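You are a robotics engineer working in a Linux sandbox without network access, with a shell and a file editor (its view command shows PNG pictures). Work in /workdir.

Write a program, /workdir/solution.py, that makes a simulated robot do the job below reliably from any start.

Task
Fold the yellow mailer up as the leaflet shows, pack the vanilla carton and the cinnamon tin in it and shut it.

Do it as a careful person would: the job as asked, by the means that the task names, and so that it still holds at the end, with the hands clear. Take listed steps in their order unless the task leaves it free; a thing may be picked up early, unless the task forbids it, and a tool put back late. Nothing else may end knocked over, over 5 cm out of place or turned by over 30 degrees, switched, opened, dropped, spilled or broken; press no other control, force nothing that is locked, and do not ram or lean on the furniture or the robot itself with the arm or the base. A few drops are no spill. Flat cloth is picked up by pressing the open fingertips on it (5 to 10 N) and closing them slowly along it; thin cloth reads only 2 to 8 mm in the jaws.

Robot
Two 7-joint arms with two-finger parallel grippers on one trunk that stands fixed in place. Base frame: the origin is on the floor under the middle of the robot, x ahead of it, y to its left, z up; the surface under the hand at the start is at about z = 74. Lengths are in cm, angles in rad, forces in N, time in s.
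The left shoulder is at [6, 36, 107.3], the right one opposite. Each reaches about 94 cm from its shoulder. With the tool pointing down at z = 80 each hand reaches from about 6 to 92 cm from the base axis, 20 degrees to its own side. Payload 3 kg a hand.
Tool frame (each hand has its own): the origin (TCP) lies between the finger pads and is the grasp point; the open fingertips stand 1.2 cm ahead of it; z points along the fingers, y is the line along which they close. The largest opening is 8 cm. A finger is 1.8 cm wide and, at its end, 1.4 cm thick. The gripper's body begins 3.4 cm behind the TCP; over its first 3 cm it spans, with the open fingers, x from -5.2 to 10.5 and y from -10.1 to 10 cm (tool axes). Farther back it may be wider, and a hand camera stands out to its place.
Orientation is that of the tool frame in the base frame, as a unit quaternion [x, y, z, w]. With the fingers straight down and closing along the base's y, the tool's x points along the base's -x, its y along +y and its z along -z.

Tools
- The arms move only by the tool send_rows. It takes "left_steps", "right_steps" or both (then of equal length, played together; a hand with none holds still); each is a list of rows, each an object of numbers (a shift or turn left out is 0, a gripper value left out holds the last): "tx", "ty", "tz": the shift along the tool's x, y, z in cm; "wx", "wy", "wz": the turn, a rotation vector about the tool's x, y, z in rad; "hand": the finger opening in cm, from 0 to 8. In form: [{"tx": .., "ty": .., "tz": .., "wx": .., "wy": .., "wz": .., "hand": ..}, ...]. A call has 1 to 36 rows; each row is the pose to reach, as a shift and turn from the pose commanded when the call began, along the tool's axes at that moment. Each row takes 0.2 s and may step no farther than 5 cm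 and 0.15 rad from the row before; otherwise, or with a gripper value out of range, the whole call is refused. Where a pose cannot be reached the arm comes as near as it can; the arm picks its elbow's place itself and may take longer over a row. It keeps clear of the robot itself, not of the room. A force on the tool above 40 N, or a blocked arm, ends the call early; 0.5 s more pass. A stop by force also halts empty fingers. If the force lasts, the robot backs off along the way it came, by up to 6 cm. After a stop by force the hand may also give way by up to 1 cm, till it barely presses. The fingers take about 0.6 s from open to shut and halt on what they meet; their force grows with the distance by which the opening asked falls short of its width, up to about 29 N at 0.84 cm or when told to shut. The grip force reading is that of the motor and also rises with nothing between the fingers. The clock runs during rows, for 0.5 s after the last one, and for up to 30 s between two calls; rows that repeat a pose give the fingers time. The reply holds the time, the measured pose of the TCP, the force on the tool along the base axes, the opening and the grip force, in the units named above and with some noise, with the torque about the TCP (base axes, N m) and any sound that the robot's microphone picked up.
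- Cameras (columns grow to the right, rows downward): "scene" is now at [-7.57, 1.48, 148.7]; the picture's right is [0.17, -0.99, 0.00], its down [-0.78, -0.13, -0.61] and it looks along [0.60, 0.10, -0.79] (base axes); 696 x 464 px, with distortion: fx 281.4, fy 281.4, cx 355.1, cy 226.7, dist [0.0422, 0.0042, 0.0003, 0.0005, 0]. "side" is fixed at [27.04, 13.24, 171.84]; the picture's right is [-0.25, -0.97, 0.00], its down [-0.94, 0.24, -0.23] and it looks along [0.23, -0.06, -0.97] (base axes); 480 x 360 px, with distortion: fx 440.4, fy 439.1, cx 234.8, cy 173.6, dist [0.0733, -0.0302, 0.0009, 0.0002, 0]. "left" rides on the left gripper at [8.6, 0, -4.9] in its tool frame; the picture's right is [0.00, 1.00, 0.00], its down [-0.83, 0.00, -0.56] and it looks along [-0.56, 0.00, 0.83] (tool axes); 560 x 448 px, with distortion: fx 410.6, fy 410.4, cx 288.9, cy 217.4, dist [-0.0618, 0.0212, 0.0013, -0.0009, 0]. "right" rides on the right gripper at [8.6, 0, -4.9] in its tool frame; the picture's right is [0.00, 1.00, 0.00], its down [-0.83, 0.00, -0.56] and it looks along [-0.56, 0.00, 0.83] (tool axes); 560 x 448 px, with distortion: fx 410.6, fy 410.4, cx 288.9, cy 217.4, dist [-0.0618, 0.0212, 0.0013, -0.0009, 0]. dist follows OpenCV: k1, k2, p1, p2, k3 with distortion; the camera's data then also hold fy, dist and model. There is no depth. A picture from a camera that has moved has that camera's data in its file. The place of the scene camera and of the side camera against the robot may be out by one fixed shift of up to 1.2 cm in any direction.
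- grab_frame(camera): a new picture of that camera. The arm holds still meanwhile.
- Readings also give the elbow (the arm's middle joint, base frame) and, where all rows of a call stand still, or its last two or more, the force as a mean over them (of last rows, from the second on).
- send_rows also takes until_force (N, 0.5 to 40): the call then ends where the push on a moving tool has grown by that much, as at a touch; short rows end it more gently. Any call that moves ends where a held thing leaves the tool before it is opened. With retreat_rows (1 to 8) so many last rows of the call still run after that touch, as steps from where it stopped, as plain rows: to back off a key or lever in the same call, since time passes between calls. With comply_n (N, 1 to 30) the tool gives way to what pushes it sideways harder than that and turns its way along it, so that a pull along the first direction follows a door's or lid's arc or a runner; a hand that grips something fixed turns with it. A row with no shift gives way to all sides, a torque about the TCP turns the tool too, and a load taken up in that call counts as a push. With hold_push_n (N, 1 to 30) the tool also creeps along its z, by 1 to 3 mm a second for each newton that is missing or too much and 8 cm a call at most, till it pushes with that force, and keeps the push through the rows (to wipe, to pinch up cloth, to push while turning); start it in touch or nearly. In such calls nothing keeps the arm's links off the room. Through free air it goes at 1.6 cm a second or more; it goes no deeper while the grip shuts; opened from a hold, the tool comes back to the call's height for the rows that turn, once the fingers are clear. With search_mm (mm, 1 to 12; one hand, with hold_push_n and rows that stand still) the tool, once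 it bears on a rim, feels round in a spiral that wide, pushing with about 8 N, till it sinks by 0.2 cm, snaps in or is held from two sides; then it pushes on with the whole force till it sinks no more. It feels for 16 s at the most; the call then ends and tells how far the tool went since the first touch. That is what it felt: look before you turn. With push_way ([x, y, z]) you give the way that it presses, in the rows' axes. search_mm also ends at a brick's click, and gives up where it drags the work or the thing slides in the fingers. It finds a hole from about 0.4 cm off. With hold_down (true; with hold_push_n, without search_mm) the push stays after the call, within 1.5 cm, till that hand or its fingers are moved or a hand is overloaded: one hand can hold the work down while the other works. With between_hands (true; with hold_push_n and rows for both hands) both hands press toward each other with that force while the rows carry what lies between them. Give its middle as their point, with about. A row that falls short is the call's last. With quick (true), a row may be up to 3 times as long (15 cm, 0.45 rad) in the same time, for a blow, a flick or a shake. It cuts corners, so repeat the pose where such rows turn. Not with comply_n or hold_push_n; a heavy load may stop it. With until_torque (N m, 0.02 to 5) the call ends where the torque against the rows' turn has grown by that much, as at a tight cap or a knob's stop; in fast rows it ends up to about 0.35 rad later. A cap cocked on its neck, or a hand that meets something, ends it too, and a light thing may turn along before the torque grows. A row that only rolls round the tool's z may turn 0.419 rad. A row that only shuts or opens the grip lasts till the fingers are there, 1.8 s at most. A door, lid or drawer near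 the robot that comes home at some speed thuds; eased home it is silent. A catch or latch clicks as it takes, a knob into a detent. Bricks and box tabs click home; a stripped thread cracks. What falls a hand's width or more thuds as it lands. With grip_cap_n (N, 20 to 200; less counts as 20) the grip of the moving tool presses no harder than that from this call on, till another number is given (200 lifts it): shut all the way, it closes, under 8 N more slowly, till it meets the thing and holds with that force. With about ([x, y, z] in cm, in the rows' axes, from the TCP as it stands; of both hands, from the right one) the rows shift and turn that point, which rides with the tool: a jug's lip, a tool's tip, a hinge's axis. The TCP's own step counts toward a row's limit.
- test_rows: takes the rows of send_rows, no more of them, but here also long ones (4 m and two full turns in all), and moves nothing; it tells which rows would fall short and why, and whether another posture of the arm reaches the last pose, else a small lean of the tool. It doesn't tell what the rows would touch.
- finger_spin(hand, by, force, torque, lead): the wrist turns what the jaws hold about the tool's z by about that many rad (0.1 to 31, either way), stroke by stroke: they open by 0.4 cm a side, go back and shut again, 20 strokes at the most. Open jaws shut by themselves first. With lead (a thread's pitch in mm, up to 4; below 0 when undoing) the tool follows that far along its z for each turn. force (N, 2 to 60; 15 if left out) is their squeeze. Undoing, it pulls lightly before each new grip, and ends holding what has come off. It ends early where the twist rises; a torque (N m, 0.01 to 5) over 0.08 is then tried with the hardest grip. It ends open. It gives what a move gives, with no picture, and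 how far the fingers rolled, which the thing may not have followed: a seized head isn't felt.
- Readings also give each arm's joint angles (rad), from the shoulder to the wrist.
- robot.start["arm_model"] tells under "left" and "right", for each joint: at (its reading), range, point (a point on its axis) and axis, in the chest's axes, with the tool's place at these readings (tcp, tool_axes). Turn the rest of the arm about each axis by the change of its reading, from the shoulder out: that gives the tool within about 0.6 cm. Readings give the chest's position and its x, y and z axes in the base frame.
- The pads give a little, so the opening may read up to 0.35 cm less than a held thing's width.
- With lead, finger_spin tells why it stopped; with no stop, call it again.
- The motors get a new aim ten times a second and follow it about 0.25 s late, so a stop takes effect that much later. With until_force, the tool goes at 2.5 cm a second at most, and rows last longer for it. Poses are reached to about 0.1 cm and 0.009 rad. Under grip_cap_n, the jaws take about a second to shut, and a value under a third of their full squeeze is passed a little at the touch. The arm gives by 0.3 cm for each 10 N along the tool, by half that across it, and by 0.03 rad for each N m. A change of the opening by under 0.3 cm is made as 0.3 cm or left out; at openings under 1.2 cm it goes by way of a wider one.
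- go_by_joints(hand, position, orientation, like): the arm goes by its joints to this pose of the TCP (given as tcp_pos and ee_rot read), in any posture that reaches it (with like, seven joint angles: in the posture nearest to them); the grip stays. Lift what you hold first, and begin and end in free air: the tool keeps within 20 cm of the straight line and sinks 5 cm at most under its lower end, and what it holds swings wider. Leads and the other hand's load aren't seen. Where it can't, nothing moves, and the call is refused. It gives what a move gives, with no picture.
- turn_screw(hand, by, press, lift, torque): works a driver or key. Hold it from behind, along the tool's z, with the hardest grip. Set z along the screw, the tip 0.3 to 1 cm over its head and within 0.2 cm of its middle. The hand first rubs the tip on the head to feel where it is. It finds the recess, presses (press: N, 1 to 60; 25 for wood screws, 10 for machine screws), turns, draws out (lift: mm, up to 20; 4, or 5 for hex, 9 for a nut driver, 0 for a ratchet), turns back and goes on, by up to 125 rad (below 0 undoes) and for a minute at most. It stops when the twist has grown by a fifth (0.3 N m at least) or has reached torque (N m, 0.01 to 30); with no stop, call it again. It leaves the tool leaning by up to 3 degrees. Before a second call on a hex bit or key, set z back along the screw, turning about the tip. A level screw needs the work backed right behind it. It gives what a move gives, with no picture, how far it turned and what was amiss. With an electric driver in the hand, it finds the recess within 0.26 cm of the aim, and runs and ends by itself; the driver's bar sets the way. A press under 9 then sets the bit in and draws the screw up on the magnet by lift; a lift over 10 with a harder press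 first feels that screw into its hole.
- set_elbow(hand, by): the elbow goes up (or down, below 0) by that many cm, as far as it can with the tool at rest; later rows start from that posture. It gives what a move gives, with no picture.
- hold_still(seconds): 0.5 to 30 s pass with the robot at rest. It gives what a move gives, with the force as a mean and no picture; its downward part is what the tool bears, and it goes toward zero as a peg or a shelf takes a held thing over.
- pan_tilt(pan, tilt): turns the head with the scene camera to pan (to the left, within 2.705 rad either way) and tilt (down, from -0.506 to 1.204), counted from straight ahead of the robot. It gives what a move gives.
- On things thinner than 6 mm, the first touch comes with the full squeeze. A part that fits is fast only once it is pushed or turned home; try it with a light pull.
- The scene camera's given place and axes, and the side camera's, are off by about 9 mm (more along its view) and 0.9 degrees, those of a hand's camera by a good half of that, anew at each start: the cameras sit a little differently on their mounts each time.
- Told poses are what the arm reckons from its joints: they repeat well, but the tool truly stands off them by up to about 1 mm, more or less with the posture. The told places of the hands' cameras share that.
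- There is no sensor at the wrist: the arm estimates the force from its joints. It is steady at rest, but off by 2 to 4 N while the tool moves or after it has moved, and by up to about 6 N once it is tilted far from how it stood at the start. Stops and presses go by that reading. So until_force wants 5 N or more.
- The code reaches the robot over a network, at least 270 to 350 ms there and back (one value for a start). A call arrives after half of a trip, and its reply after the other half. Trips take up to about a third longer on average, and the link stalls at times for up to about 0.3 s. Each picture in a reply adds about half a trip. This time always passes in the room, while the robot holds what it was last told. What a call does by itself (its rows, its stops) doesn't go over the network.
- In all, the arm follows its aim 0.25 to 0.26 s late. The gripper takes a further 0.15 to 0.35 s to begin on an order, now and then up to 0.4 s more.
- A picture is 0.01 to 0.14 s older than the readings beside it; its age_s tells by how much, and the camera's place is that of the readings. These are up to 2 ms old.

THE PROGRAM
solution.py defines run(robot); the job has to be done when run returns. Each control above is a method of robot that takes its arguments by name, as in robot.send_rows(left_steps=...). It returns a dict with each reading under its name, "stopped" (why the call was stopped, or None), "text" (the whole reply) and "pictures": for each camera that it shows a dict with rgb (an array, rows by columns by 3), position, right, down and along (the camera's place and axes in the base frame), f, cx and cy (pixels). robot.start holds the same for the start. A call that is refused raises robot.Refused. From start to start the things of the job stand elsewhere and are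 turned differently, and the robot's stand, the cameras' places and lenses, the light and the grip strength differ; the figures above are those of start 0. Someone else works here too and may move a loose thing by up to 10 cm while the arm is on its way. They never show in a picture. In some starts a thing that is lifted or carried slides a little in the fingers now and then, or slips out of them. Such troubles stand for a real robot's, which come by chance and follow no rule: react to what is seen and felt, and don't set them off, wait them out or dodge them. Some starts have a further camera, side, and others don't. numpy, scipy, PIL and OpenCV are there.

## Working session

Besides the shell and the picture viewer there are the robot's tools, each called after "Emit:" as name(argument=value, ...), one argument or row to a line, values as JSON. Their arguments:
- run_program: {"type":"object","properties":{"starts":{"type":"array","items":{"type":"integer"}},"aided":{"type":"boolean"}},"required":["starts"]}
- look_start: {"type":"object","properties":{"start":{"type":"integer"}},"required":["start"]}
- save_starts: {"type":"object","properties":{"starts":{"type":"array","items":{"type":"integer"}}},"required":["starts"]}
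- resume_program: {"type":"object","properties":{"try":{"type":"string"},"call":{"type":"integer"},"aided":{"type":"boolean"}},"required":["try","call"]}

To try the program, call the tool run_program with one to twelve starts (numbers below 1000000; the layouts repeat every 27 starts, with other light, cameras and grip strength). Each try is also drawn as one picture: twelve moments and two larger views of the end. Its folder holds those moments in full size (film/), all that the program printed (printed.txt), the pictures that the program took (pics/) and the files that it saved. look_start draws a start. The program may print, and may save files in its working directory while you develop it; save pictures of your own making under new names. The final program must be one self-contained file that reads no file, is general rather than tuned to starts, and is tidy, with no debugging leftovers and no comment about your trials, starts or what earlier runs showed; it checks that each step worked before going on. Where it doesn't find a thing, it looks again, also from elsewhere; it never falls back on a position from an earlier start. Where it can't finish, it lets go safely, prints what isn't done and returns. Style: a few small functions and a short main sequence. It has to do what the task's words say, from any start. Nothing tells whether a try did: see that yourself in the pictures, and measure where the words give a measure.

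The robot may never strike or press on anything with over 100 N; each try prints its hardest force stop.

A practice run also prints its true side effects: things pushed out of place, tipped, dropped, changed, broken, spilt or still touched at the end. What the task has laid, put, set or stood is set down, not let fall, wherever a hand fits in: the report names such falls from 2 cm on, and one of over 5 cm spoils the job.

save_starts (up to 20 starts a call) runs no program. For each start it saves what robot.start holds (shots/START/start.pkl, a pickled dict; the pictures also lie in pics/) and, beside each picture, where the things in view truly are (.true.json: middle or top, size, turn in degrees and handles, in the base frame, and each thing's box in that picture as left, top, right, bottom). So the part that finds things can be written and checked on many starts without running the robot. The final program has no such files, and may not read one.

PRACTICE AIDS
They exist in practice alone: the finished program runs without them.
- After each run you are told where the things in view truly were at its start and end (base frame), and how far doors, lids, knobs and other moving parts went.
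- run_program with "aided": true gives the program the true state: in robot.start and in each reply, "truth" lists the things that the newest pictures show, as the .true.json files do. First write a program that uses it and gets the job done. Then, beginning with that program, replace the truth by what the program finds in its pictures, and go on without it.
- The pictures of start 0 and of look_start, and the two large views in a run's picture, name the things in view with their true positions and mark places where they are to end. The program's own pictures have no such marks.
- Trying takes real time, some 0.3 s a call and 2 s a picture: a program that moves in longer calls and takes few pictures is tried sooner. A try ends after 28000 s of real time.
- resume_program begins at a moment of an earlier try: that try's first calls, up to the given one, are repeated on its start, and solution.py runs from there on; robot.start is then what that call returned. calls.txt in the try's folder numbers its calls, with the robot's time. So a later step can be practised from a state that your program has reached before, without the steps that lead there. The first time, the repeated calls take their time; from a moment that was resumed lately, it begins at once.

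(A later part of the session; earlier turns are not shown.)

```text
truly, at the start (base frame, cm): yellow mailer middle [62.2, -15.2, 74.1], turned 50.0 degrees; vanilla carton middle [53.7, 27.9, 74.8], turned -57.0 degrees; yellow mailer inside top [61.9, -14.9, 74.3], turned 50.0 degrees; cinnamon tin middle [57.1, -39.6, 74.8], turned 59.0 degrees; yellow mailer left inner wall middle [50.4, -29.2, 74.1], turned to 0.0 degrees (shut 90.0, open 0.0); yellow mailer left wall top middle [52.5, -26.7, 74.1], turned to 0.0 degrees (shut 90.0, open 0.0); shredding drum middle [57.5, -49.5, 79.5], turned -90.0 degrees; yellow dish middle [47.0, -49.0, 76.1], turned -90.0 degrees; yellow mailer left outer wall middle [54.6, -24.2, 74.1], turned to -0.0 degrees (shut 90.0, open 0.0); yellow mailer left front ear middle [61.5, -28.8, 74.1], turned to -0.0 degrees (shut 90.0, open 0.0); yellow mailer left back ear middle [48.9, -18.2, 74.1], turned to 0.0 degrees (shut 90.0, open 0.0); yellow mailer tuck flap middle [43.5, 0.5, 74.1], turned to -0.0 degrees (shut 90.0, open 0.0); grater housing middle [67.5, -49.0, 79.0], turned -90.0 degrees; yellow mailer left lid wing middle [43.1, -12.1, 74.1], turned to 0.0 degrees (shut 90.0, open 0.0); yellow mailer lid middle [49.5, -4.5, 74.1], turned to -0.0 degrees (shut 90.0, open 0.0); grater column middle [48.5, -61.0, 77.7], turned -90.0 degrees
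truly, at the end (base frame, cm): vanilla carton middle [50.6, 1.2, 75.1], turned 0.0 degrees; shredding drum middle [57.5, -49.5, 79.5], turned -90.0 degrees; grater housing middle [67.5, -49.0, 79.0], turned -90.0 degrees; hinge pin middle [60.7, 46.5, 74.8], turned -90.0 degrees; heat dial middle [70.5, 43.5, 74.8], turned -90.0 degrees; yellow dish middle [47.0, -49.0, 76.1], turned -90.0 degrees; drip tray middle [61.7, 56.0, 75.0], turned -90.0 degrees; grater column middle [48.5, -61.0, 77.7], turned -90.0 degrees; overflow ring middle [77.0, 53.5, 74.5], turned -90.0 degrees; yellow mailer right wall top middle [49.9, -10.1, 80.0], turned to 92.9 degrees (shut 90.0, open 0.0); grater base middle [63.5, -68.0, 76.0], turned -90.0 degrees; yellow mailer right outer wall middle [49.9, -10.5, 77.1], turned to 89.5 degrees (shut 90.0, open 0.0); yellow mailer right inner wall middle [49.9, -9.8, 77.1], turned to 86.4 degrees (shut 90.0, open 0.0); cheddar chunk middle [48.5, -70.0, 76.1], turned -90.0 degrees; yellow mailer left wall top middle [49.8, 6.9, 80.0], turned to 90.7 degrees (shut 90.0, open 0.0); yellow mailer left outer wall middle [49.8, 7.2, 77.1], turned to 89.5 degrees (shut 90.0, open 0.0)
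truly, parts that move: yellow mailer left inner wall turns from 90 (shut) to 0 (open) degrees: 0 at the start, 0 to 88.6 on the way, 88.6 at the end; yellow mailer left wall top turns from 90 (shut) to 0 (open) degrees: 0 at the start, 0 to 90.8 on the way, 90.7 at the end; yellow mailer left outer wall turns from 90 (shut) to 0 (open) degrees: -0 at the start, -2.7 to 90.4 on the way, 89.5 at the end; yellow mailer left front ear turns from 90 (shut) to 0 (open) degrees: -0 at the start, -1.4 to 90.2 on the way, 90.2 at the end; yellow mailer left back ear turns from 90 (shut) to 0 (open) degrees: 0 at the start, -0.1 to 158.5 on the way, 89.5 at the end; yellow mailer tuck flap turns from 90 (shut) to 0 (open) degrees: -0 at the start, -0 to 115.8 on the way, 88.1 at the end; yellow mailer left lid wing turns from 90 (shut) to 0 (open) degrees: 0 at the start, 0 to 172 on the way, 101.8 at the end; yellow mailer lid turns from 90 (shut) to 0 (open) degrees: -0 at the start, -0 to 91.5 on the way, 91.5 at the end
Done: the mailer is folded, packed and shut.

start 107: the program ran to its end; ended at 795 s after 395 calls; force stops 0; side effects: none; picture: runs/075_start107/film.png
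truly, at the start (base frame, cm): yellow mailer middle [59.1, -6.5, 74.1], turned 16.0 degrees; vanilla carton middle [74.4, 18.3, 74.8], turned 62.0 degrees; yellow mailer inside top [58.9, -6.1, 74.3], turned 16.0 degrees; cinnamon tin middle [45.6, -25.0, 74.8], turned -71.0 degrees; yellow mailer right lid wing middle [64.1, 12.1, 74.1], turned to 0.0 degrees (shut 90.0, open 0.0); yellow mailer lid middle [54.6, 9.5, 74.1], turned to -0.0 degrees (shut 90.0, open 0.0); yellow mailer tuck flap middle [52.5, 17.0, 74.1], turned to -0.0 degrees (shut 90.0, open 0.0); yellow mailer right back ear middle [67.3, 4.3, 74.1], turned to 0.0 degrees (shut 90.0, open 0.0); yellow mailer back wall middle [56.8, 1.6, 74.1], turned to -0.0 degrees (shut 90.0, open 0.0); yellow mailer left lid wing middle [45.1, 6.9, 74.1], turned to 0.0 degrees (shut 90.0, open 0.0); shredding drum middle [57.5, -49.5, 79.5], turned -90.0 degrees; yellow mailer right outer wall middle [70.4, -3.3, 74.1], turned to -0.0 degrees (shut 90.0, open 0.0); yellow mailer right wall top middle [73.6, -2.5, 74.1], turned to 0.0 degrees (shut 90.0, open 0.0); yellow mailer left back ear middle [46.4, -1.5, 74.1], turned to 0.0 degrees (shut 90.0, open 0.0); grater housing middle [67.5, -49.0, 79.0], turned -90.0 degrees; yellow mailer right inner wall middle [76.7, -1.6, 74.1], turned to 0.0 degrees (shut 90.0, open 0.0)
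truly, at the end (base frame, cm): vanilla carton middle [50.5, 1.0, 75.1], turned 179.0 degrees; shredding drum middle [57.5, -49.5, 79.5], turned -90.0 degrees; grater housing middle [67.5, -49.0, 79.0], turned -90.0 degrees; hinge pin middle [60.7, 46.5, 74.8], turned -90.0 degrees; heat dial middle [70.5, 43.5, 74.8], turned -90.0 degrees; yellow dish middle [47.0, -49.0, 76.1], turned -90.0 degrees; drip tray middle [61.7, 56.0, 75.0], turned -90.0 degrees; grater column middle [48.5, -61.0, 77.7], turned -90.0 degrees; overflow ring middle [77.0, 53.5, 74.5], turned -90.0 degrees; yellow mailer right wall top middle [49.9, -10.4, 80.0], turned to 93.7 degrees (shut 90.0, open 0.0); grater base middle [63.5, -68.0, 76.0], turned -90.0 degrees; yellow mailer right outer wall middle [49.9, -10.8, 77.1], turned to 89.5 degrees (shut 90.0, open 0.0); yellow mailer right inner wall middle [49.9, -10.0, 77.1], turned to 85.6 degrees (shut 90.0, open 0.0); cheddar chunk middle [48.5, -70.0, 76.1], turned -90.0 degrees; yellow mailer left wall top middle [49.5, 6.6, 80.0], turned to 91.7 degrees (shut 90.0, open 0.0); yellow mailer left outer wall middle [49.5, 6.9, 77.1], turned to 89.5 degrees (shut 90.0, open 0.0)
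truly, parts that move: yellow mailer right lid wing turns from 90 (shut) to 0 (open) degrees: 0 at the start, -1.9 to 172 on the way, 95.9 at the end; yellow mailer lid turns from 90 (shut) to 0 (open) degrees: -0 at the start, -1.5 to 91.4 on the way, 91.4 at the end; yellow mailer tuck flap turns from 90 (shut) to 0 (open) degrees: -0 at the start, -0 to 115.1 on the way, 88.2 at the end; yellow mailer right back ear turns from 90 (shut) to 0 (open) degrees: 0 at the start, 0 to 156.1 on the way, 89.5 at the end; yellow mailer back wall turns from 90 (shut) to 0 (open) degrees: -0 at the start, -0.1 to 137.6 on the way, 91.1 at the end; yellow mailer left lid wing turns from 90 (shut) to 0 (open) degrees: 0 at the start, 0 to 172 on the way, 101.6 at the end; yellow mailer right outer wall turns from 90 (shut) to 0 (open) degrees: -0 at the start, -2.3 to 90.4 on the way, 89.5 at the end; yellow mailer right wall top turns from 90 (shut) to 0 (open) degrees: 0 at the start, -0.6 to 99.1 on the way, 93.7 at the end
Done: the mailer is folded, packed and shut.

start 110: the program ran to its end; ended at 809 s after 388 calls; force stops 0; side effects: none; picture: runs/075_start110/film.png
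truly, at the start (base frame, cm): yellow mailer middle [53.1, -8.4, 74.1], turned 108.0 degrees; vanilla carton middle [62.0, 23.1, 74.8], turned -94.0 degrees; yellow mailer inside top [52.7, -8.5, 74.3], turned 108.0 degrees; cinnamon tin middle [53.4, -35.5, 74.8], turned 124.0 degrees; yellow mailer left back ear middle [48.8, -21.3, 74.1], turned to 0.0 degrees (shut 90.0, open 0.0); yellow mailer left lid wing middle [40.5, -23.0, 74.1], turned to 0.0 degrees (shut 90.0, open 0.0); yellow mailer left inner wall middle [58.9, -25.8, 74.1], turned to 0.0 degrees (shut 90.0, open 0.0); yellow mailer left wall top middle [57.9, -22.7, 74.1], turned to 0.0 degrees (shut 90.0, open 0.0); yellow mailer left outer wall middle [56.9, -19.6, 74.1], turned to -0.0 degrees (shut 90.0, open 0.0); yellow mailer back wall middle [45.2, -11.0, 74.1], turned to -0.0 degrees (shut 90.0, open 0.0); yellow mailer lid middle [37.4, -13.6, 74.1], turned to -0.0 degrees (shut 90.0, open 0.0); shredding drum middle [52.5, -54.5, 79.5], turned -90.0 degrees; yellow mailer left front ear middle [64.3, -16.1, 74.1], turned to -0.0 degrees (shut 90.0, open 0.0); yellow mailer right front ear middle [57.5, 4.5, 74.1], turned to -0.0 degrees (shut 90.0, open 0.0); yellow mailer tuck flap middle [30.0, -16.1, 74.1], turned to -0.0 degrees (shut 90.0, open 0.0); yellow dish middle [42.0, -54.0, 76.1], turned -90.0 degrees
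truly, at the end (base frame, cm): yellow mailer middle [49.5, -1.9, 74.1], turned -89.0 degrees; vanilla carton middle [50.1, 1.0, 75.1], turned 0.0 degrees; heat dial middle [65.5, 38.5, 74.8], turned -90.0 degrees; hinge pin middle [55.7, 41.5, 74.8], turned -90.0 degrees; grater housing middle [62.5, -54.0, 79.0], turned -90.0 degrees; shredding drum middle [52.5, -54.5, 79.5], turned -90.0 degrees; drip tray middle [56.7, 51.0, 75.0], turned -90.0 degrees; overflow ring middle [72.0, 48.5, 74.5], turned -90.0 degrees; yellow dish middle [42.0, -54.0, 76.1], turned -90.0 degrees; yellow mailer right wall top middle [49.7, -10.4, 80.0], turned to 93.7 degrees (shut 90.0, open 0.0); grater column middle [43.5, -66.0, 77.7], turned -90.0 degrees; yellow mailer right outer wall middle [49.7, -10.7, 77.1], turned to 89.5 degrees (shut 90.0, open 0.0); yellow mailer right inner wall middle [49.6, -10.0, 77.1], turned to 85.6 degrees (shut 90.0, open 0.0); yellow mailer left wall top middle [49.3, 6.7, 80.0], turned to 92.0 degrees (shut 90.0, open 0.0); yellow mailer left outer wall middle [49.3, 7.0, 77.1], turned to 89.5 degrees (shut 90.0, open 0.0); grater base middle [58.5, -73.0, 76.0], turned -90.0 degrees
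truly, parts that move: yellow mailer left back ear turns from 90 (shut) to 0 (open) degrees: 0 at the start, -0.5 to 156.6 on the way, 89.5 at the end; yellow mailer left lid wing turns from 90 (shut) to 0 (open) degrees: 0 at the start, 0 to 172 on the way, 96.6 at the end; yellow mailer left inner wall turns from 90 (shut) to 0 (open) degrees: 0 at the start, 0 to 87.3 on the way, 87.3 at the end; yellow mailer left wall top turns from 90 (shut) to 0 (open) degrees: 0 at the start, 0 to 92.1 on the way, 92 at the end; yellow mailer left outer wall turns from 90 (shut) to 0 (open) degrees: -0 at the start, -2.7 to 90.4 on the way, 89.5 at the end; yellow mailer back wall turns from 90 (shut) to 0 (open) degrees: -0 at the start, -0 to 138 on the way, 91 at the end; yellow mailer lid turns from 90 (shut) to 0 (open) degrees: -0 at the start, -1.4 to 91.5 on the way, 91.5 at the end; yellow mailer left front ear turns from 90 (shut) to 0 (open) degrees: -0 at the start, -1.5 to 164.6 on the way, 90 at the end
Done: the mailer is folded, packed and shut.

start 114: the program ran to its end; ended at 861 s after 389 calls; force stops 0; side effects: none; picture: runs/075_start114/film.png
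truly, at the start (base frame, cm): yellow mailer middle [56.0, -10.7, 74.1], turned 97.0 degrees; vanilla carton middle [51.0, 18.1, 74.8], turned -111.0 degrees; yellow mailer inside top [55.6, -10.8, 74.3], turned 97.0 degrees; cinnamon tin middle [40.4, -31.4, 74.8], turned 118.0 degrees; shredding drum middle [52.5, -44.5, 79.5], turned -90.0 degrees; grater housing middle [62.5, -44.0, 79.0], turned -90.0 degrees; yellow dish middle [42.0, -44.0, 76.1], turned -90.0 degrees; grater column middle [43.5, -56.0, 77.7], turned -90.0 degrees; yellow mailer left inner wall middle [58.2, -28.9, 74.1], turned to 0.0 degrees (shut 90.0, open 0.0); yellow mailer left wall top middle [57.8, -25.7, 74.1], turned to 0.0 degrees (shut 90.0, open 0.0); yellow mailer right inner wall middle [53.7, 7.5, 74.1], turned to 0.0 degrees (shut 90.0, open 0.0); yellow mailer right wall top middle [54.1, 4.3, 74.1], turned to 0.0 degrees (shut 90.0, open 0.0); yellow mailer left outer wall middle [57.4, -22.4, 74.1], turned to -0.0 degrees (shut 90.0, open 0.0); yellow mailer left back ear middle [49.2, -22.5, 74.1], turned to 0.0 degrees (shut 90.0, open 0.0); yellow mailer right front ear middle [62.8, 1.1, 74.1], turned to -0.0 degrees (shut 90.0, open 0.0); yellow mailer right outer wall middle [54.5, 1.0, 74.1], turned to -0.0 degrees (shut 90.0, open 0.0)
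truly, at the end (base frame, cm): yellow mailer middle [45.8, -0.5, 74.1], turned -88.0 degrees; vanilla carton middle [46.6, 2.5, 75.1], turned 1.0 degrees; grater housing middle [62.5, -44.0, 79.0], turned -90.0 degrees; shredding drum middle [52.5, -44.5, 79.5], turned -90.0 degrees; heat dial middle [65.5, 48.5, 74.8], turned -90.0 degrees; hinge pin middle [55.7, 51.5, 74.8], turned -90.0 degrees; yellow dish middle [42.0, -44.0, 76.1], turned -90.0 degrees; grater column middle [43.5, -56.0, 77.7], turned -90.0 degrees; drip tray middle [56.7, 61.0, 75.0], turned -90.0 degrees; overflow ring middle [72.0, 58.5, 74.5], turned -90.0 degrees; grater base middle [58.5, -63.0, 76.0], turned -90.0 degrees; leaflet middle [82.4, -63.0, 87.3], turned -90.0 degrees; cheddar chunk middle [43.5, -65.0, 76.1], turned -90.0 degrees; yellow mailer right wall top middle [46.1, -9.0, 80.0], turned to 93.7 degrees (shut 90.0, open 0.0); yellow mailer left wall top middle [45.5, 8.0, 80.0], turned to 92.4 degrees (shut 90.0, open 0.0); yellow mailer right outer wall middle [46.1, -9.3, 77.1], turned to 89.5 degrees (shut 90.0, open 0.0)
truly, parts that move: yellow mailer left inner wall turns from 90 (shut) to 0 (open) degrees: 0 at the start, 0 to 109.1 on the way, 86.9 at the end; yellow mailer left wall top turns from 90 (shut) to 0 (open) degrees: 0 at the start, 0 to 99.3 on the way, 92.4 at the end; yellow mailer right inner wall turns from 90 (shut) to 0 (open) degrees: 0 at the start, 0 to 109.8 on the way, 85.6 at the end; yellow mailer right wall top turns from 90 (shut) to 0 (open) degrees: 0 at the start, -0.1 to 98.1 on the way, 93.7 at the end; yellow mailer left outer wall turns from 90 (shut) to 0 (open) degrees: -0 at the start, -2.6 to 90.4 on the way, 89.5 at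 the end; yellow mailer left back ear turns from 90 (shut) to 0 (open) degrees: 0 at the start, -0.7 to 158.9 on the way, 89.5 at the end; yellow mailer right front ear turns from 90 (shut) to 0 (open) degrees: -0 at the start, -0 to 163.7 on the way, 89.5 at the end; yellow mailer right outer wall turns from 90 (shut) to 0 (open) degrees: -0 at the start, -2.3 to 90.4 on the way, 89.5 at the end
Done: the mailer is folded, packed and shut.

start 117: the program ran to its end; ended at 758 s after 368 calls; force stops 0; side effects: none; picture: runs/075_start117/film.png
truly, at the start (base frame, cm): yellow mailer middle [61.1, 11.3, 74.1], turned -173.0 degrees; vanilla carton middle [51.6, 28.9, 74.8], turned -103.0 degrees; yellow mailer inside top [61.1, 10.9, 74.3], turned -173.0 degrees; cinnamon tin middle [61.3, -25.1, 74.8], turned 1.0 degrees; yellow mailer tuck flap middle [64.1, -12.9, 74.1], turned to -0.0 degrees (shut 90.0, open 0.0); shredding drum middle [57.5, -44.5, 79.5], turned -90.0 degrees; grater housing middle [67.5, -44.0, 79.0], turned -90.0 degrees; yellow mailer lid middle [63.2, -5.1, 74.1], turned to -0.0 degrees (shut 90.0, open 0.0); yellow mailer right lid wing middle [53.4, -6.4, 74.1], turned to 0.0 degrees (shut 90.0, open 0.0); yellow mailer left lid wing middle [72.9, -3.9, 74.1], turned to 0.0 degrees (shut 90.0, open 0.0); hinge pin middle [60.7, 51.5, 74.8], turned -90.0 degrees; yellow dish middle [47.0, -44.0, 76.1], turned -90.0 degrees; yellow mailer front wall middle [60.0, 19.5, 74.1], turned to 0.0 degrees (shut 90.0, open 0.0); heat dial middle [70.5, 48.5, 74.8], turned -90.0 degrees; yellow mailer back wall middle [62.1, 3.0, 74.1], turned to -0.0 degrees (shut 90.0, open 0.0); yellow mailer right back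 ear middle [51.3, 1.8, 74.1], turned to 0.0 degrees (shut 90.0, open 0.0)
truly, at the end (base frame, cm): yellow mailer middle [49.7, -0.3, 74.1], turned -87.0 degrees; vanilla carton middle [50.5, 2.7, 75.1], turned 4.0 degrees; shredding drum middle [57.5, -44.5, 79.5], turned -90.0 degrees; grater housing middle [67.5, -44.0, 79.0], turned -90.0 degrees; hinge pin middle [60.7, 51.5, 74.8], turned -90.0 degrees; yellow dish middle [47.0, -44.0, 76.1], turned -90.0 degrees; heat dial middle [70.5, 48.5, 74.8], turned -90.0 degrees; grater column middle [48.5, -56.0, 77.7], turned -90.0 degrees; drip tray middle [61.7, 61.0, 75.0], turned -90.0 degrees; grater base middle [63.5, -63.0, 76.0], turned -90.0 degrees; overflow ring middle [77.0, 58.5, 74.5], turned -90.0 degrees; cheddar chunk middle [48.5, -65.0, 76.1], turned -90.0 degrees; yellow mailer right wall top middle [50.1, -8.9, 80.0], turned to 93.7 degrees (shut 90.0, open 0.0); yellow mailer left wall top middle [49.3, 8.2, 80.0], turned to 92.6 degrees (shut 90.0, open 0.0); yellow mailer right outer wall middle [50.1, -9.2, 77.1], turned to 89.5 degrees (shut 90.0, open 0.0); leaflet middle [87.4, -63.0, 87.3], turned -90.0 degrees
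truly, parts that move: yellow mailer tuck flap turns from 90 (shut) to 0 (open) degrees: -0 at the start, -0 to 115.9 on the way, 88.2 at the end; yellow mailer lid turns from 90 (shut) to 0 (open) degrees: -0 at the start, -1.5 to 91.4 on the way, 91.4 at the end; yellow mailer right lid wing turns from 90 (shut) to 0 (open) degrees: 0 at the start, -0.9 to 172 on the way, 96.3 at the end; yellow mailer left lid wing turns from 90 (shut) to 0 (open) degrees: 0 at the start, 0 to 172 on the way, 101.8 at the end; yellow mailer front wall turns from 90 (shut) to 0 (open) degrees: 0 at the start, -12.1 to 91.2 on the way, 89.3 at the end; yellow mailer back wall turns from 90 (shut) to 0 (open) degrees: -0 at the start, -0 to 138.1 on the way, 91.1 at the end; yellow mailer right back ear turns from 90 (shut) to 0 (open) degrees: 0 at the start, 0 to 150.3 on the way, 89.5 at the end; yellow mailer left front ear turns from 90 (shut) to 0 (open) degrees: -0 at the start, -1.5 to 165.3 on the way, 90.3 at the end
Done: the mailer is folded, packed and shut.

start 120: the program ran to its end; ended at 739 s after 351 calls; force stops 0; side effects: none; picture: runs/075_start120/film.png
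truly, at the start (base frame, cm): yellow mailer middle [58.1, -1.9, 74.1], turned -82.0 degrees; vanilla carton middle [59.1, 27.4, 74.8], turned -146.0 degrees; yellow mailer inside top [58.5, -1.8, 74.3], turned -82.0 degrees; cinnamon tin middle [58.7, -29.8, 74.8], turned -165.0 degrees; yellow mailer right front ear middle [51.4, -13.7, 74.1], turned to -0.0 degrees (shut 90.0, open 0.0); yellow mailer right wall top middle [60.1, -16.8, 74.1], turned to 0.0 degrees (shut 90.0, open 0.0); yellow mailer left inner wall middle [55.6, 16.3, 74.1], turned to 0.0 degrees (shut 90.0, open 0.0); yellow mailer right inner wall middle [60.5, -20.0, 74.1], turned to 0.0 degrees (shut 90.0, open 0.0); yellow mailer right outer wall middle [59.6, -13.6, 74.1], turned to -0.0 degrees (shut 90.0, open 0.0); yellow mailer left wall top middle [56.1, 13.1, 74.1], turned to 0.0 degrees (shut 90.0, open 0.0); yellow mailer left outer wall middle [56.5, 9.8, 74.1], turned to -0.0 degrees (shut 90.0, open 0.0); yellow mailer left back ear middle [64.8, 10.0, 74.1], turned to 0.0 degrees (shut 90.0, open 0.0); yellow mailer front wall middle [49.8, -3.0, 74.1], turned to 0.0 degrees (shut 90.0, open 0.0); yellow mailer right back ear middle [67.6, -11.6, 74.1], turned to 0.0 degrees (shut 90.0, open 0.0); yellow mailer left front ear middle [48.5, 7.8, 74.1], turned to -0.0 degrees (shut 90.0, open 0.0); yellow mailer left lid wing middle [73.2, 10.1, 74.1], turned to 0.0 degrees (shut 90.0, open 0.0)
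truly, at the end (base frame, cm): vanilla carton middle [55.3, 1.1, 75.2], turned -180.0 degrees; shredding drum middle [62.5, -49.5, 79.5], turned -90.0 degrees; hinge pin middle [65.7, 46.5, 74.8], turned -90.0 degrees; grater housing middle [72.5, -49.0, 79.0], turned -90.0 degrees; yellow dish middle [52.0, -49.0, 76.1], turned -90.0 degrees; heat dial middle [75.5, 43.5, 74.8], turned -90.0 degrees; drip tray middle [66.7, 56.0, 75.0], turned -90.0 degrees; grater column middle [53.5, -61.0, 77.7], turned -90.0 degrees; yellow mailer right wall top middle [54.7, -10.5, 80.0], turned to 94.9 degrees (shut 90.0, open 0.0); overflow ring middle [82.0, 53.5, 74.5], turned -90.0 degrees; yellow mailer right outer wall middle [54.7, -10.8, 77.1], turned to 89.6 degrees (shut 90.0, open 0.0); yellow mailer right inner wall middle [54.7, -10.2, 77.1], turned to 85.4 degrees (shut 90.0, open 0.0); grater base middle [68.5, -68.0, 76.0], turned -90.0 degrees; cheddar chunk middle [53.5, -70.0, 76.1], turned -90.0 degrees; yellow mailer left wall top middle [54.6, 6.5, 80.0], turned to 91.9 degrees (shut 90.0, open 0.0); yellow mailer left outer wall middle [54.6, 6.9, 77.1], turned to 89.5 degrees (shut 90.0, open 0.0)
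truly, parts that move: yellow mailer right front ear turns from 90 (shut) to 0 (open) degrees: -0 at the start, -0 to 163.7 on the way, 89.5 at the end; yellow mailer right wall top turns from 90 (shut) to 0 (open) degrees: 0 at the start, 0 to 98.9 on the way, 94.9 at the end; yellow mailer left inner wall turns from 90 (shut) to 0 (open) degrees: 0 at the start, 0 to 107.7 on the way, 87.4 at the end; yellow mailer right inner wall turns from 90 (shut) to 0 (open) degrees: 0 at the start, 0 to 109.2 on the way, 85.4 at the end; yellow mailer right outer wall turns from 90 (shut) to 0 (open) degrees: -0 at the start, -2 to 90.4 on the way, 89.6 at the end; yellow mailer left wall top turns from 90 (shut) to 0 (open) degrees: 0 at the start, 0 to 99.2 on the way, 91.9 at the end; yellow mailer left outer wall turns from 90 (shut) to 0 (open) degrees: -0 at the start, -2.3 to 90.4 on the way, 89.5 at the end; yellow mailer left back ear turns from 90 (shut) to 0 (open) degrees: 0 at the start, -0.1 to 159.5 on the way, 89.5 at the end
Done: the mailer is folded, packed and shut.

start 122: the program ran to its end; ended at 763 s after 351 calls; force stops 0; side effects: none; picture: runs/075_start122/film.png
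truly, at the start (base frame, cm): yellow mailer middle [45.3, -0.6, 74.1], turned -59.0 degrees; vanilla carton middle [63.4, 26.1, 74.8], turned -138.0 degrees; yellow mailer inside top [45.7, -0.4, 74.3], turned -59.0 degrees; cinnamon tin middle [65.6, -22.0, 74.8], turned 110.0 degrees; yellow mailer right inner wall middle [54.7, -16.3, 74.1], turned to 0.0 degrees (shut 90.0, open 0.0); yellow mailer right wall top middle [53.1, -13.6, 74.1], turned to 0.0 degrees (shut 90.0, open 0.0); yellow mailer right front ear middle [43.8, -14.1, 74.1], turned to -0.0 degrees (shut 90.0, open 0.0); yellow mailer right outer wall middle [51.4, -10.7, 74.1], turned to -0.0 degrees (shut 90.0, open 0.0); yellow mailer left lid wing middle [54.5, 16.4, 74.1], turned to 0.0 degrees (shut 90.0, open 0.0); yellow mailer right back ear middle [58.0, -5.7, 74.1], turned to 0.0 degrees (shut 90.0, open 0.0); yellow mailer tuck flap middle [66.3, 11.9, 74.1], turned to -0.0 degrees (shut 90.0, open 0.0); yellow mailer lid middle [59.6, 7.9, 74.1], turned to -0.0 degrees (shut 90.0, open 0.0); shredding drum middle [52.5, -49.5, 79.5], turned -90.0 degrees; yellow mailer left back ear middle [46.8, 12.9, 74.1], turned to 0.0 degrees (shut 90.0, open 0.0); yellow mailer front wall middle [38.2, -4.9, 74.1], turned to 0.0 degrees (shut 90.0, open 0.0); yellow mailer back wall middle [52.5, 3.7, 74.1], turned to -0.0 degrees (shut 90.0, open 0.0)
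truly, at the end (base frame, cm): vanilla carton middle [50.5, 1.2, 75.1], turned -179.0 degrees; grater housing middle [62.5, -49.0, 79.0], turned -90.0 degrees; shredding drum middle [52.5, -49.5, 79.5], turned -90.0 degrees; heat dial middle [65.5, 43.5, 74.8], turned -90.0 degrees; hinge pin middle [55.7, 46.5, 74.8], turned -90.0 degrees; drip tray middle [56.7, 56.0, 75.0], turned -90.0 degrees; overflow ring middle [72.0, 53.5, 74.5], turned -90.0 degrees; yellow dish middle [42.0, -49.0, 76.1], turned -90.0 degrees; grater column middle [43.5, -61.0, 77.7], turned -90.0 degrees; yellow mailer right wall top middle [49.8, -10.5, 80.0], turned to 93.8 degrees (shut 90.0, open 0.0); grater base middle [58.5, -68.0, 76.0], turned -90.0 degrees; yellow mailer right outer wall middle [49.8, -10.8, 77.1], turned to 89.6 degrees (shut 90.0, open 0.0); yellow mailer right inner wall middle [49.8, -10.1, 77.1], turned to 85.5 degrees (shut 90.0, open 0.0); leaflet middle [82.4, -68.0, 87.3], turned -90.0 degrees; yellow mailer left wall top middle [49.4, 6.6, 80.0], turned to 91.7 degrees (shut 90.0, open 0.0); yellow mailer left outer wall middle [49.4, 6.9, 77.1], turned to 89.5 degrees (shut 90.0, open 0.0)
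truly, parts that move: yellow mailer right inner wall turns from 90 (shut) to 0 (open) degrees: 0 at the start, 0 to 108.8 on the way, 85.5 at the end; yellow mailer right wall top turns from 90 (shut) to 0 (open) degrees: 0 at the start, 0 to 95 on the way, 93.8 at the end; yellow mailer right front ear turns from 90 (shut) to 0 (open) degrees: -0 at the start, -0 to 163 on the way, 89.5 at the end; yellow mailer right outer wall turns from 90 (shut) to 0 (open) degrees: -0 at the start, -2.5 to 90.4 on the way, 89.6 at the end; yellow mailer left lid wing turns from 90 (shut) to 0 (open) degrees: 0 at the start, 0 to 172 on the way, 101.9 at the end; yellow mailer right back ear turns from 90 (shut) to 0 (open) degrees: 0 at the start, -0.5 to 153.3 on the way, 89.4 at the end; yellow mailer tuck flap turns from 90 (shut) to 0 (open) degrees: -0 at the start, -0 to 115.8 on the way, 88.2 at the end; yellow mailer lid turns from 90 (shut) to 0 (open) degrees: -0 at the start, -1.5 to 91.4 on the way, 91.3 at the end
Done: the mailer is folded, packed and shut.

start 125: the program ran to its end; ended at 704 s after 335 calls; force stops 0; side effects: none; picture: runs/075_start125/film.png
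truly, at the start (base frame, cm): yellow mailer middle [52.0, 3.0, 74.1], turned -115.0 degrees; vanilla carton middle [67.7, 26.2, 74.8], turned 8.0 degrees; yellow mailer inside top [52.4, 2.8, 74.3], turned -115.0 degrees; cinnamon tin middle [69.2, -25.2, 74.8], turned -102.0 degrees; yellow mailer left inner wall middle [59.9, 19.5, 74.1], turned to 0.0 degrees (shut 90.0, open 0.0); yellow mailer left wall top middle [58.5, 16.6, 74.1], turned to 0.0 degrees (shut 90.0, open 0.0); yellow mailer right lid wing middle [62.7, -13.1, 74.1], turned to 0.0 degrees (shut 90.0, open 0.0); shredding drum middle [57.5, -44.5, 79.5], turned -90.0 degrees; yellow mailer left outer wall middle [57.1, 13.6, 74.1], turned to -0.0 degrees (shut 90.0, open 0.0); grater housing middle [67.5, -44.0, 79.0], turned -90.0 degrees; yellow mailer left front ear middle [49.2, 16.3, 74.1], turned to -0.0 degrees (shut 90.0, open 0.0); yellow mailer left back ear middle [64.1, 9.3, 74.1], turned to 0.0 degrees (shut 90.0, open 0.0); yellow mailer right back ear middle [54.7, -10.4, 74.1], turned to 0.0 degrees (shut 90.0, open 0.0); yellow mailer right inner wall middle [44.1, -13.6, 74.1], turned to 0.0 degrees (shut 90.0, open 0.0); yellow mailer tuck flap middle [74.0, -7.5, 74.1], turned to -0.0 degrees (shut 90.0, open 0.0); yellow mailer lid middle [66.9, -4.1, 74.1], turned to -0.0 degrees (shut 90.0, open 0.0)
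truly, at the end (base frame, cm): vanilla carton middle [50.7, 2.4, 75.1], turned 0.0 degrees; shredding drum middle [57.5, -44.5, 79.5], turned -90.0 degrees; grater housing middle [67.5, -44.0, 79.0], turned -90.0 degrees; hinge pin middle [60.7, 51.5, 74.8], turned -90.0 degrees; yellow dish middle [47.0, -44.0, 76.1], turned -90.0 degrees; heat dial middle [70.5, 48.5, 74.8], turned -90.0 degrees; grater column middle [48.5, -56.0, 77.7], turned -90.0 degrees; drip tray middle [61.7, 61.0, 75.0], turned -90.0 degrees; grater base middle [63.5, -63.0, 76.0], turned -90.0 degrees; overflow ring middle [77.0, 58.5, 74.5], turned -90.0 degrees; cheddar chunk middle [48.5, -65.0, 76.1], turned -90.0 degrees; yellow mailer right wall top middle [50.2, -9.2, 80.0], turned to 93.7 degrees (shut 90.0, open 0.0); yellow mailer right outer wall middle [50.2, -9.5, 77.1], turned to 89.5 degrees (shut 90.0, open 0.0); yellow mailer left wall top middle [49.7, 7.9, 80.0], turned to 92.4 degrees (shut 90.0, open 0.0); leaflet middle [87.4, -63.0, 87.3], turned -90.0 degrees; yellow mailer right inner wall middle [50.1, -8.8, 77.1], turned to 85.6 degrees (shut 90.0, open 0.0)
truly, parts that move: yellow mailer left inner wall turns from 90 (shut) to 0 (open) degrees: 0 at the start, 0 to 86.9 on the way, 86.9 at the end; yellow mailer left wall top turns from 90 (shut) to 0 (open) degrees: 0 at the start, 0 to 92.4 on the way, 92.4 at the end; yellow mailer right lid wing turns from 90 (shut) to 0 (open) degrees: 0 at the start, 0 to 172 on the way, 101.9 at the end; yellow mailer left outer wall turns from 90 (shut) to 0 (open) degrees: -0 at the start, -2.5 to 90.4 on the way, 89.5 at the end; yellow mailer left front ear turns from 90 (shut) to 0 (open) degrees: -0 at the start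, -1.5 to 163.8 on the way, 90 at the end; yellow mailer left back ear turns from 90 (shut) to 0 (open) degrees: 0 at the start, -0.5 to 158.4 on the way, 89.5 at the end; yellow mailer right back ear turns from 90 (shut) to 0 (open) degrees: 0 at the start, -0.4 to 148.2 on the way, 89.4 at the end; yellow mailer right inner wall turns from 90 (shut) to 0 (open) degrees: 0 at the start, 0 to 111 on the way, 85.6 at the end
Done: the mailer is folded, packed and shut.

start 128: the program ran to its end; ended at 818 s after 390 calls; force stops 1, the hardest at 40 N; side effects: none; picture: runs/075_start128/film.png
truly, at the start (base frame, cm): yellow mailer middle [44.5, -8.7, 74.1], turned -81.0 degrees; vanilla carton middle [53.9, 17.1, 74.8], turned 95.0 degrees; yellow mailer inside top [44.9, -8.6, 74.3], turned -81.0 degrees; cinnamon tin middle [58.1, -24.6, 74.8], turned 17.0 degrees; yellow mailer right inner wall middle [47.4, -26.8, 74.1], turned to 0.0 degrees (shut 90.0, open 0.0); yellow mailer right wall top middle [46.9, -23.6, 74.1], turned to 0.0 degrees (shut 90.0, open 0.0); yellow mailer right outer wall middle [46.4, -20.3, 74.1], turned to -0.0 degrees (shut 90.0, open 0.0); yellow mailer right front ear middle [38.1, -20.7, 74.1], turned to -0.0 degrees (shut 90.0, open 0.0); yellow mailer left back ear middle [50.9, 3.3, 74.1], turned to 0.0 degrees (shut 90.0, open 0.0); yellow mailer left lid wing middle [59.3, 3.7, 74.1], turned to 0.0 degrees (shut 90.0, open 0.0); yellow mailer right back ear middle [54.3, -18.1, 74.1], turned to 0.0 degrees (shut 90.0, open 0.0); yellow mailer left inner wall middle [41.6, 9.4, 74.1], turned to 0.0 degrees (shut 90.0, open 0.0); yellow mailer left wall top middle [42.1, 6.2, 74.1], turned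 to 0.0 degrees (shut 90.0, open 0.0); yellow mailer left outer wall middle [42.7, 3.0, 74.1], turned to -0.0 degrees (shut 90.0, open 0.0); yellow mailer front wall middle [36.3, -10.0, 74.1], turned to 0.0 degrees (shut 90.0, open 0.0); yellow mailer right lid wing middle [62.5, -15.8, 74.1], turned to 0.0 degrees (shut 90.0, open 0.0)
truly, at the end (base frame, cm): yellow mailer middle [49.8, -2.0, 74.1], turned -90.0 degrees; vanilla carton middle [50.4, 1.0, 75.1], turned -180.0 degrees; heat dial middle [65.5, 38.5, 74.8], turned -90.0 degrees; hinge pin middle [55.7, 41.5, 74.8], turned -90.0 degrees; grater housing middle [62.5, -54.0, 79.0], turned -90.0 degrees; shredding drum middle [52.5, -54.5, 79.5], turned -90.0 degrees; drip tray middle [56.7, 51.0, 75.0], turned -90.0 degrees; overflow ring middle [72.0, 48.5, 74.5], turned -90.0 degrees; yellow dish middle [42.0, -54.0, 76.1], turned -90.0 degrees; yellow mailer right wall top middle [49.9, -10.5, 80.0], turned to 93.8 degrees (shut 90.0, open 0.0); grater column middle [43.5, -66.0, 77.7], turned -90.0 degrees; yellow mailer right outer wall middle [49.9, -10.8, 77.1], turned to 89.6 degrees (shut 90.0, open 0.0); yellow mailer right inner wall middle [49.9, -10.1, 77.1], turned to 85.5 degrees (shut 90.0, open 0.0); leaflet middle [88.0, -16.8, 87.3], turned -93.0 degrees; yellow mailer left wall top middle [49.8, 6.6, 80.1], turned to 87.6 degrees (shut 90.0, open 0.0); grater base middle [58.5, -73.0, 76.0], turned -90.0 degrees
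truly, parts that move: yellow mailer right inner wall turns from 90 (shut) to 0 (open) degrees: 0 at the start, 0 to 110.1 on the way, 85.5 at the end; yellow mailer right wall top turns from 90 (shut) to 0 (open) degrees: 0 at the start, 0 to 99.1 on the way, 93.8 at the end; yellow mailer right outer wall turns from 90 (shut) to 0 (open) degrees: -0 at the start, -2.6 to 90.4 on the way, 89.6 at the end; yellow mailer right front ear turns from 90 (shut) to 0 (open) degrees: -0 at the start, -0 to 163.1 on the way, 89.5 at the end; yellow mailer left back ear turns from 90 (shut) to 0 (open) degrees: 0 at the start, -0.1 to 157.5 on the way, 89.5 at the end; yellow mailer left lid wing turns from 90 (shut) to 0 (open) degrees: 0 at the start, 0 to 172 on the way, 96.4 at the end; yellow mailer right back ear turns from 90 (shut) to 0 (open) degrees: 0 at the start, 0 to 155 on the way, 89.5 at the end; yellow mailer left inner wall turns from 90 (shut) to 0 (open) degrees: 0 at the start, 0 to 109.5 on the way, 91.7 at the end
Done: the mailer is folded, packed and shut.
```

```bash
cd /workdir; ls; wc -l dev/*.py; cat dev/mk.sh; cat dev/lg.sh; ls runs | tail -15
```

```text
__pycache__
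dev
ls_truth.py
pics
runs
shots
solution.py
start0
v
   194 dev/base.py
    39 dev/dbg.py
     7 dev/dry.py
    11 dev/e1.py
     5 dev/ed.py
   272 dev/fold.py
  1038 dev/good_051.py
     9 dev/k1.py
    27 dev/k2.py
    17 dev/k3.py
    19 dev/k4.py
    24 dev/k5.py
    14 dev/k6.py
    44 dev/kd.py
    24 dev/kin.py
    28 dev/lib0.py
    71 dev/lib1.py
    15 dev/loc.py
   169 dev/main.py
   279 dev/prep.py
    11 dev/room.py
   281 dev/see.py
   181 dev/sim.py
    40 dev/sw.py
    21 dev/t1.py
     5 dev/t2.py
    14 dev/t3.py
     8 dev/t4.py
    29 dev/t5.py
    12 dev/v1.py
     9 dev/v2.py
    12 dev/v3.py
    11 dev/v4.py
    23 dev/v5.py
    11 dev/v6.py
     6 dev/v7.py
    28 dev/viz.py
    15 dev/vt.py
    27 dev/x1.py
    21 dev/x2.py
    25 dev/x3.py
    21 dev/x4.py
  3117 total
cd /workdir; for f in base see fold prep main dbg; do cat dev/$f.py; printf '\n\n'; done > solution.py; [ -n "$1" ] && cat $1 >> solution.py; python3 -m py_compile solution.py
sed -E 's/; the commanded.*//; s/stopped in //; s/\(the readings.*//; s/ [0-9.]+ -?[0-9.]+ 7[0-9.]+ y-?[0-9]+ t0//' | cut -c1-${1:-130}
072_start86
073_start86
074_start86
075_start100
075_start107
075_start108
075_start110
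075_start114
075_start117
075_start120
075_start122
075_start125
075_start128
075_start84
075_start91
```

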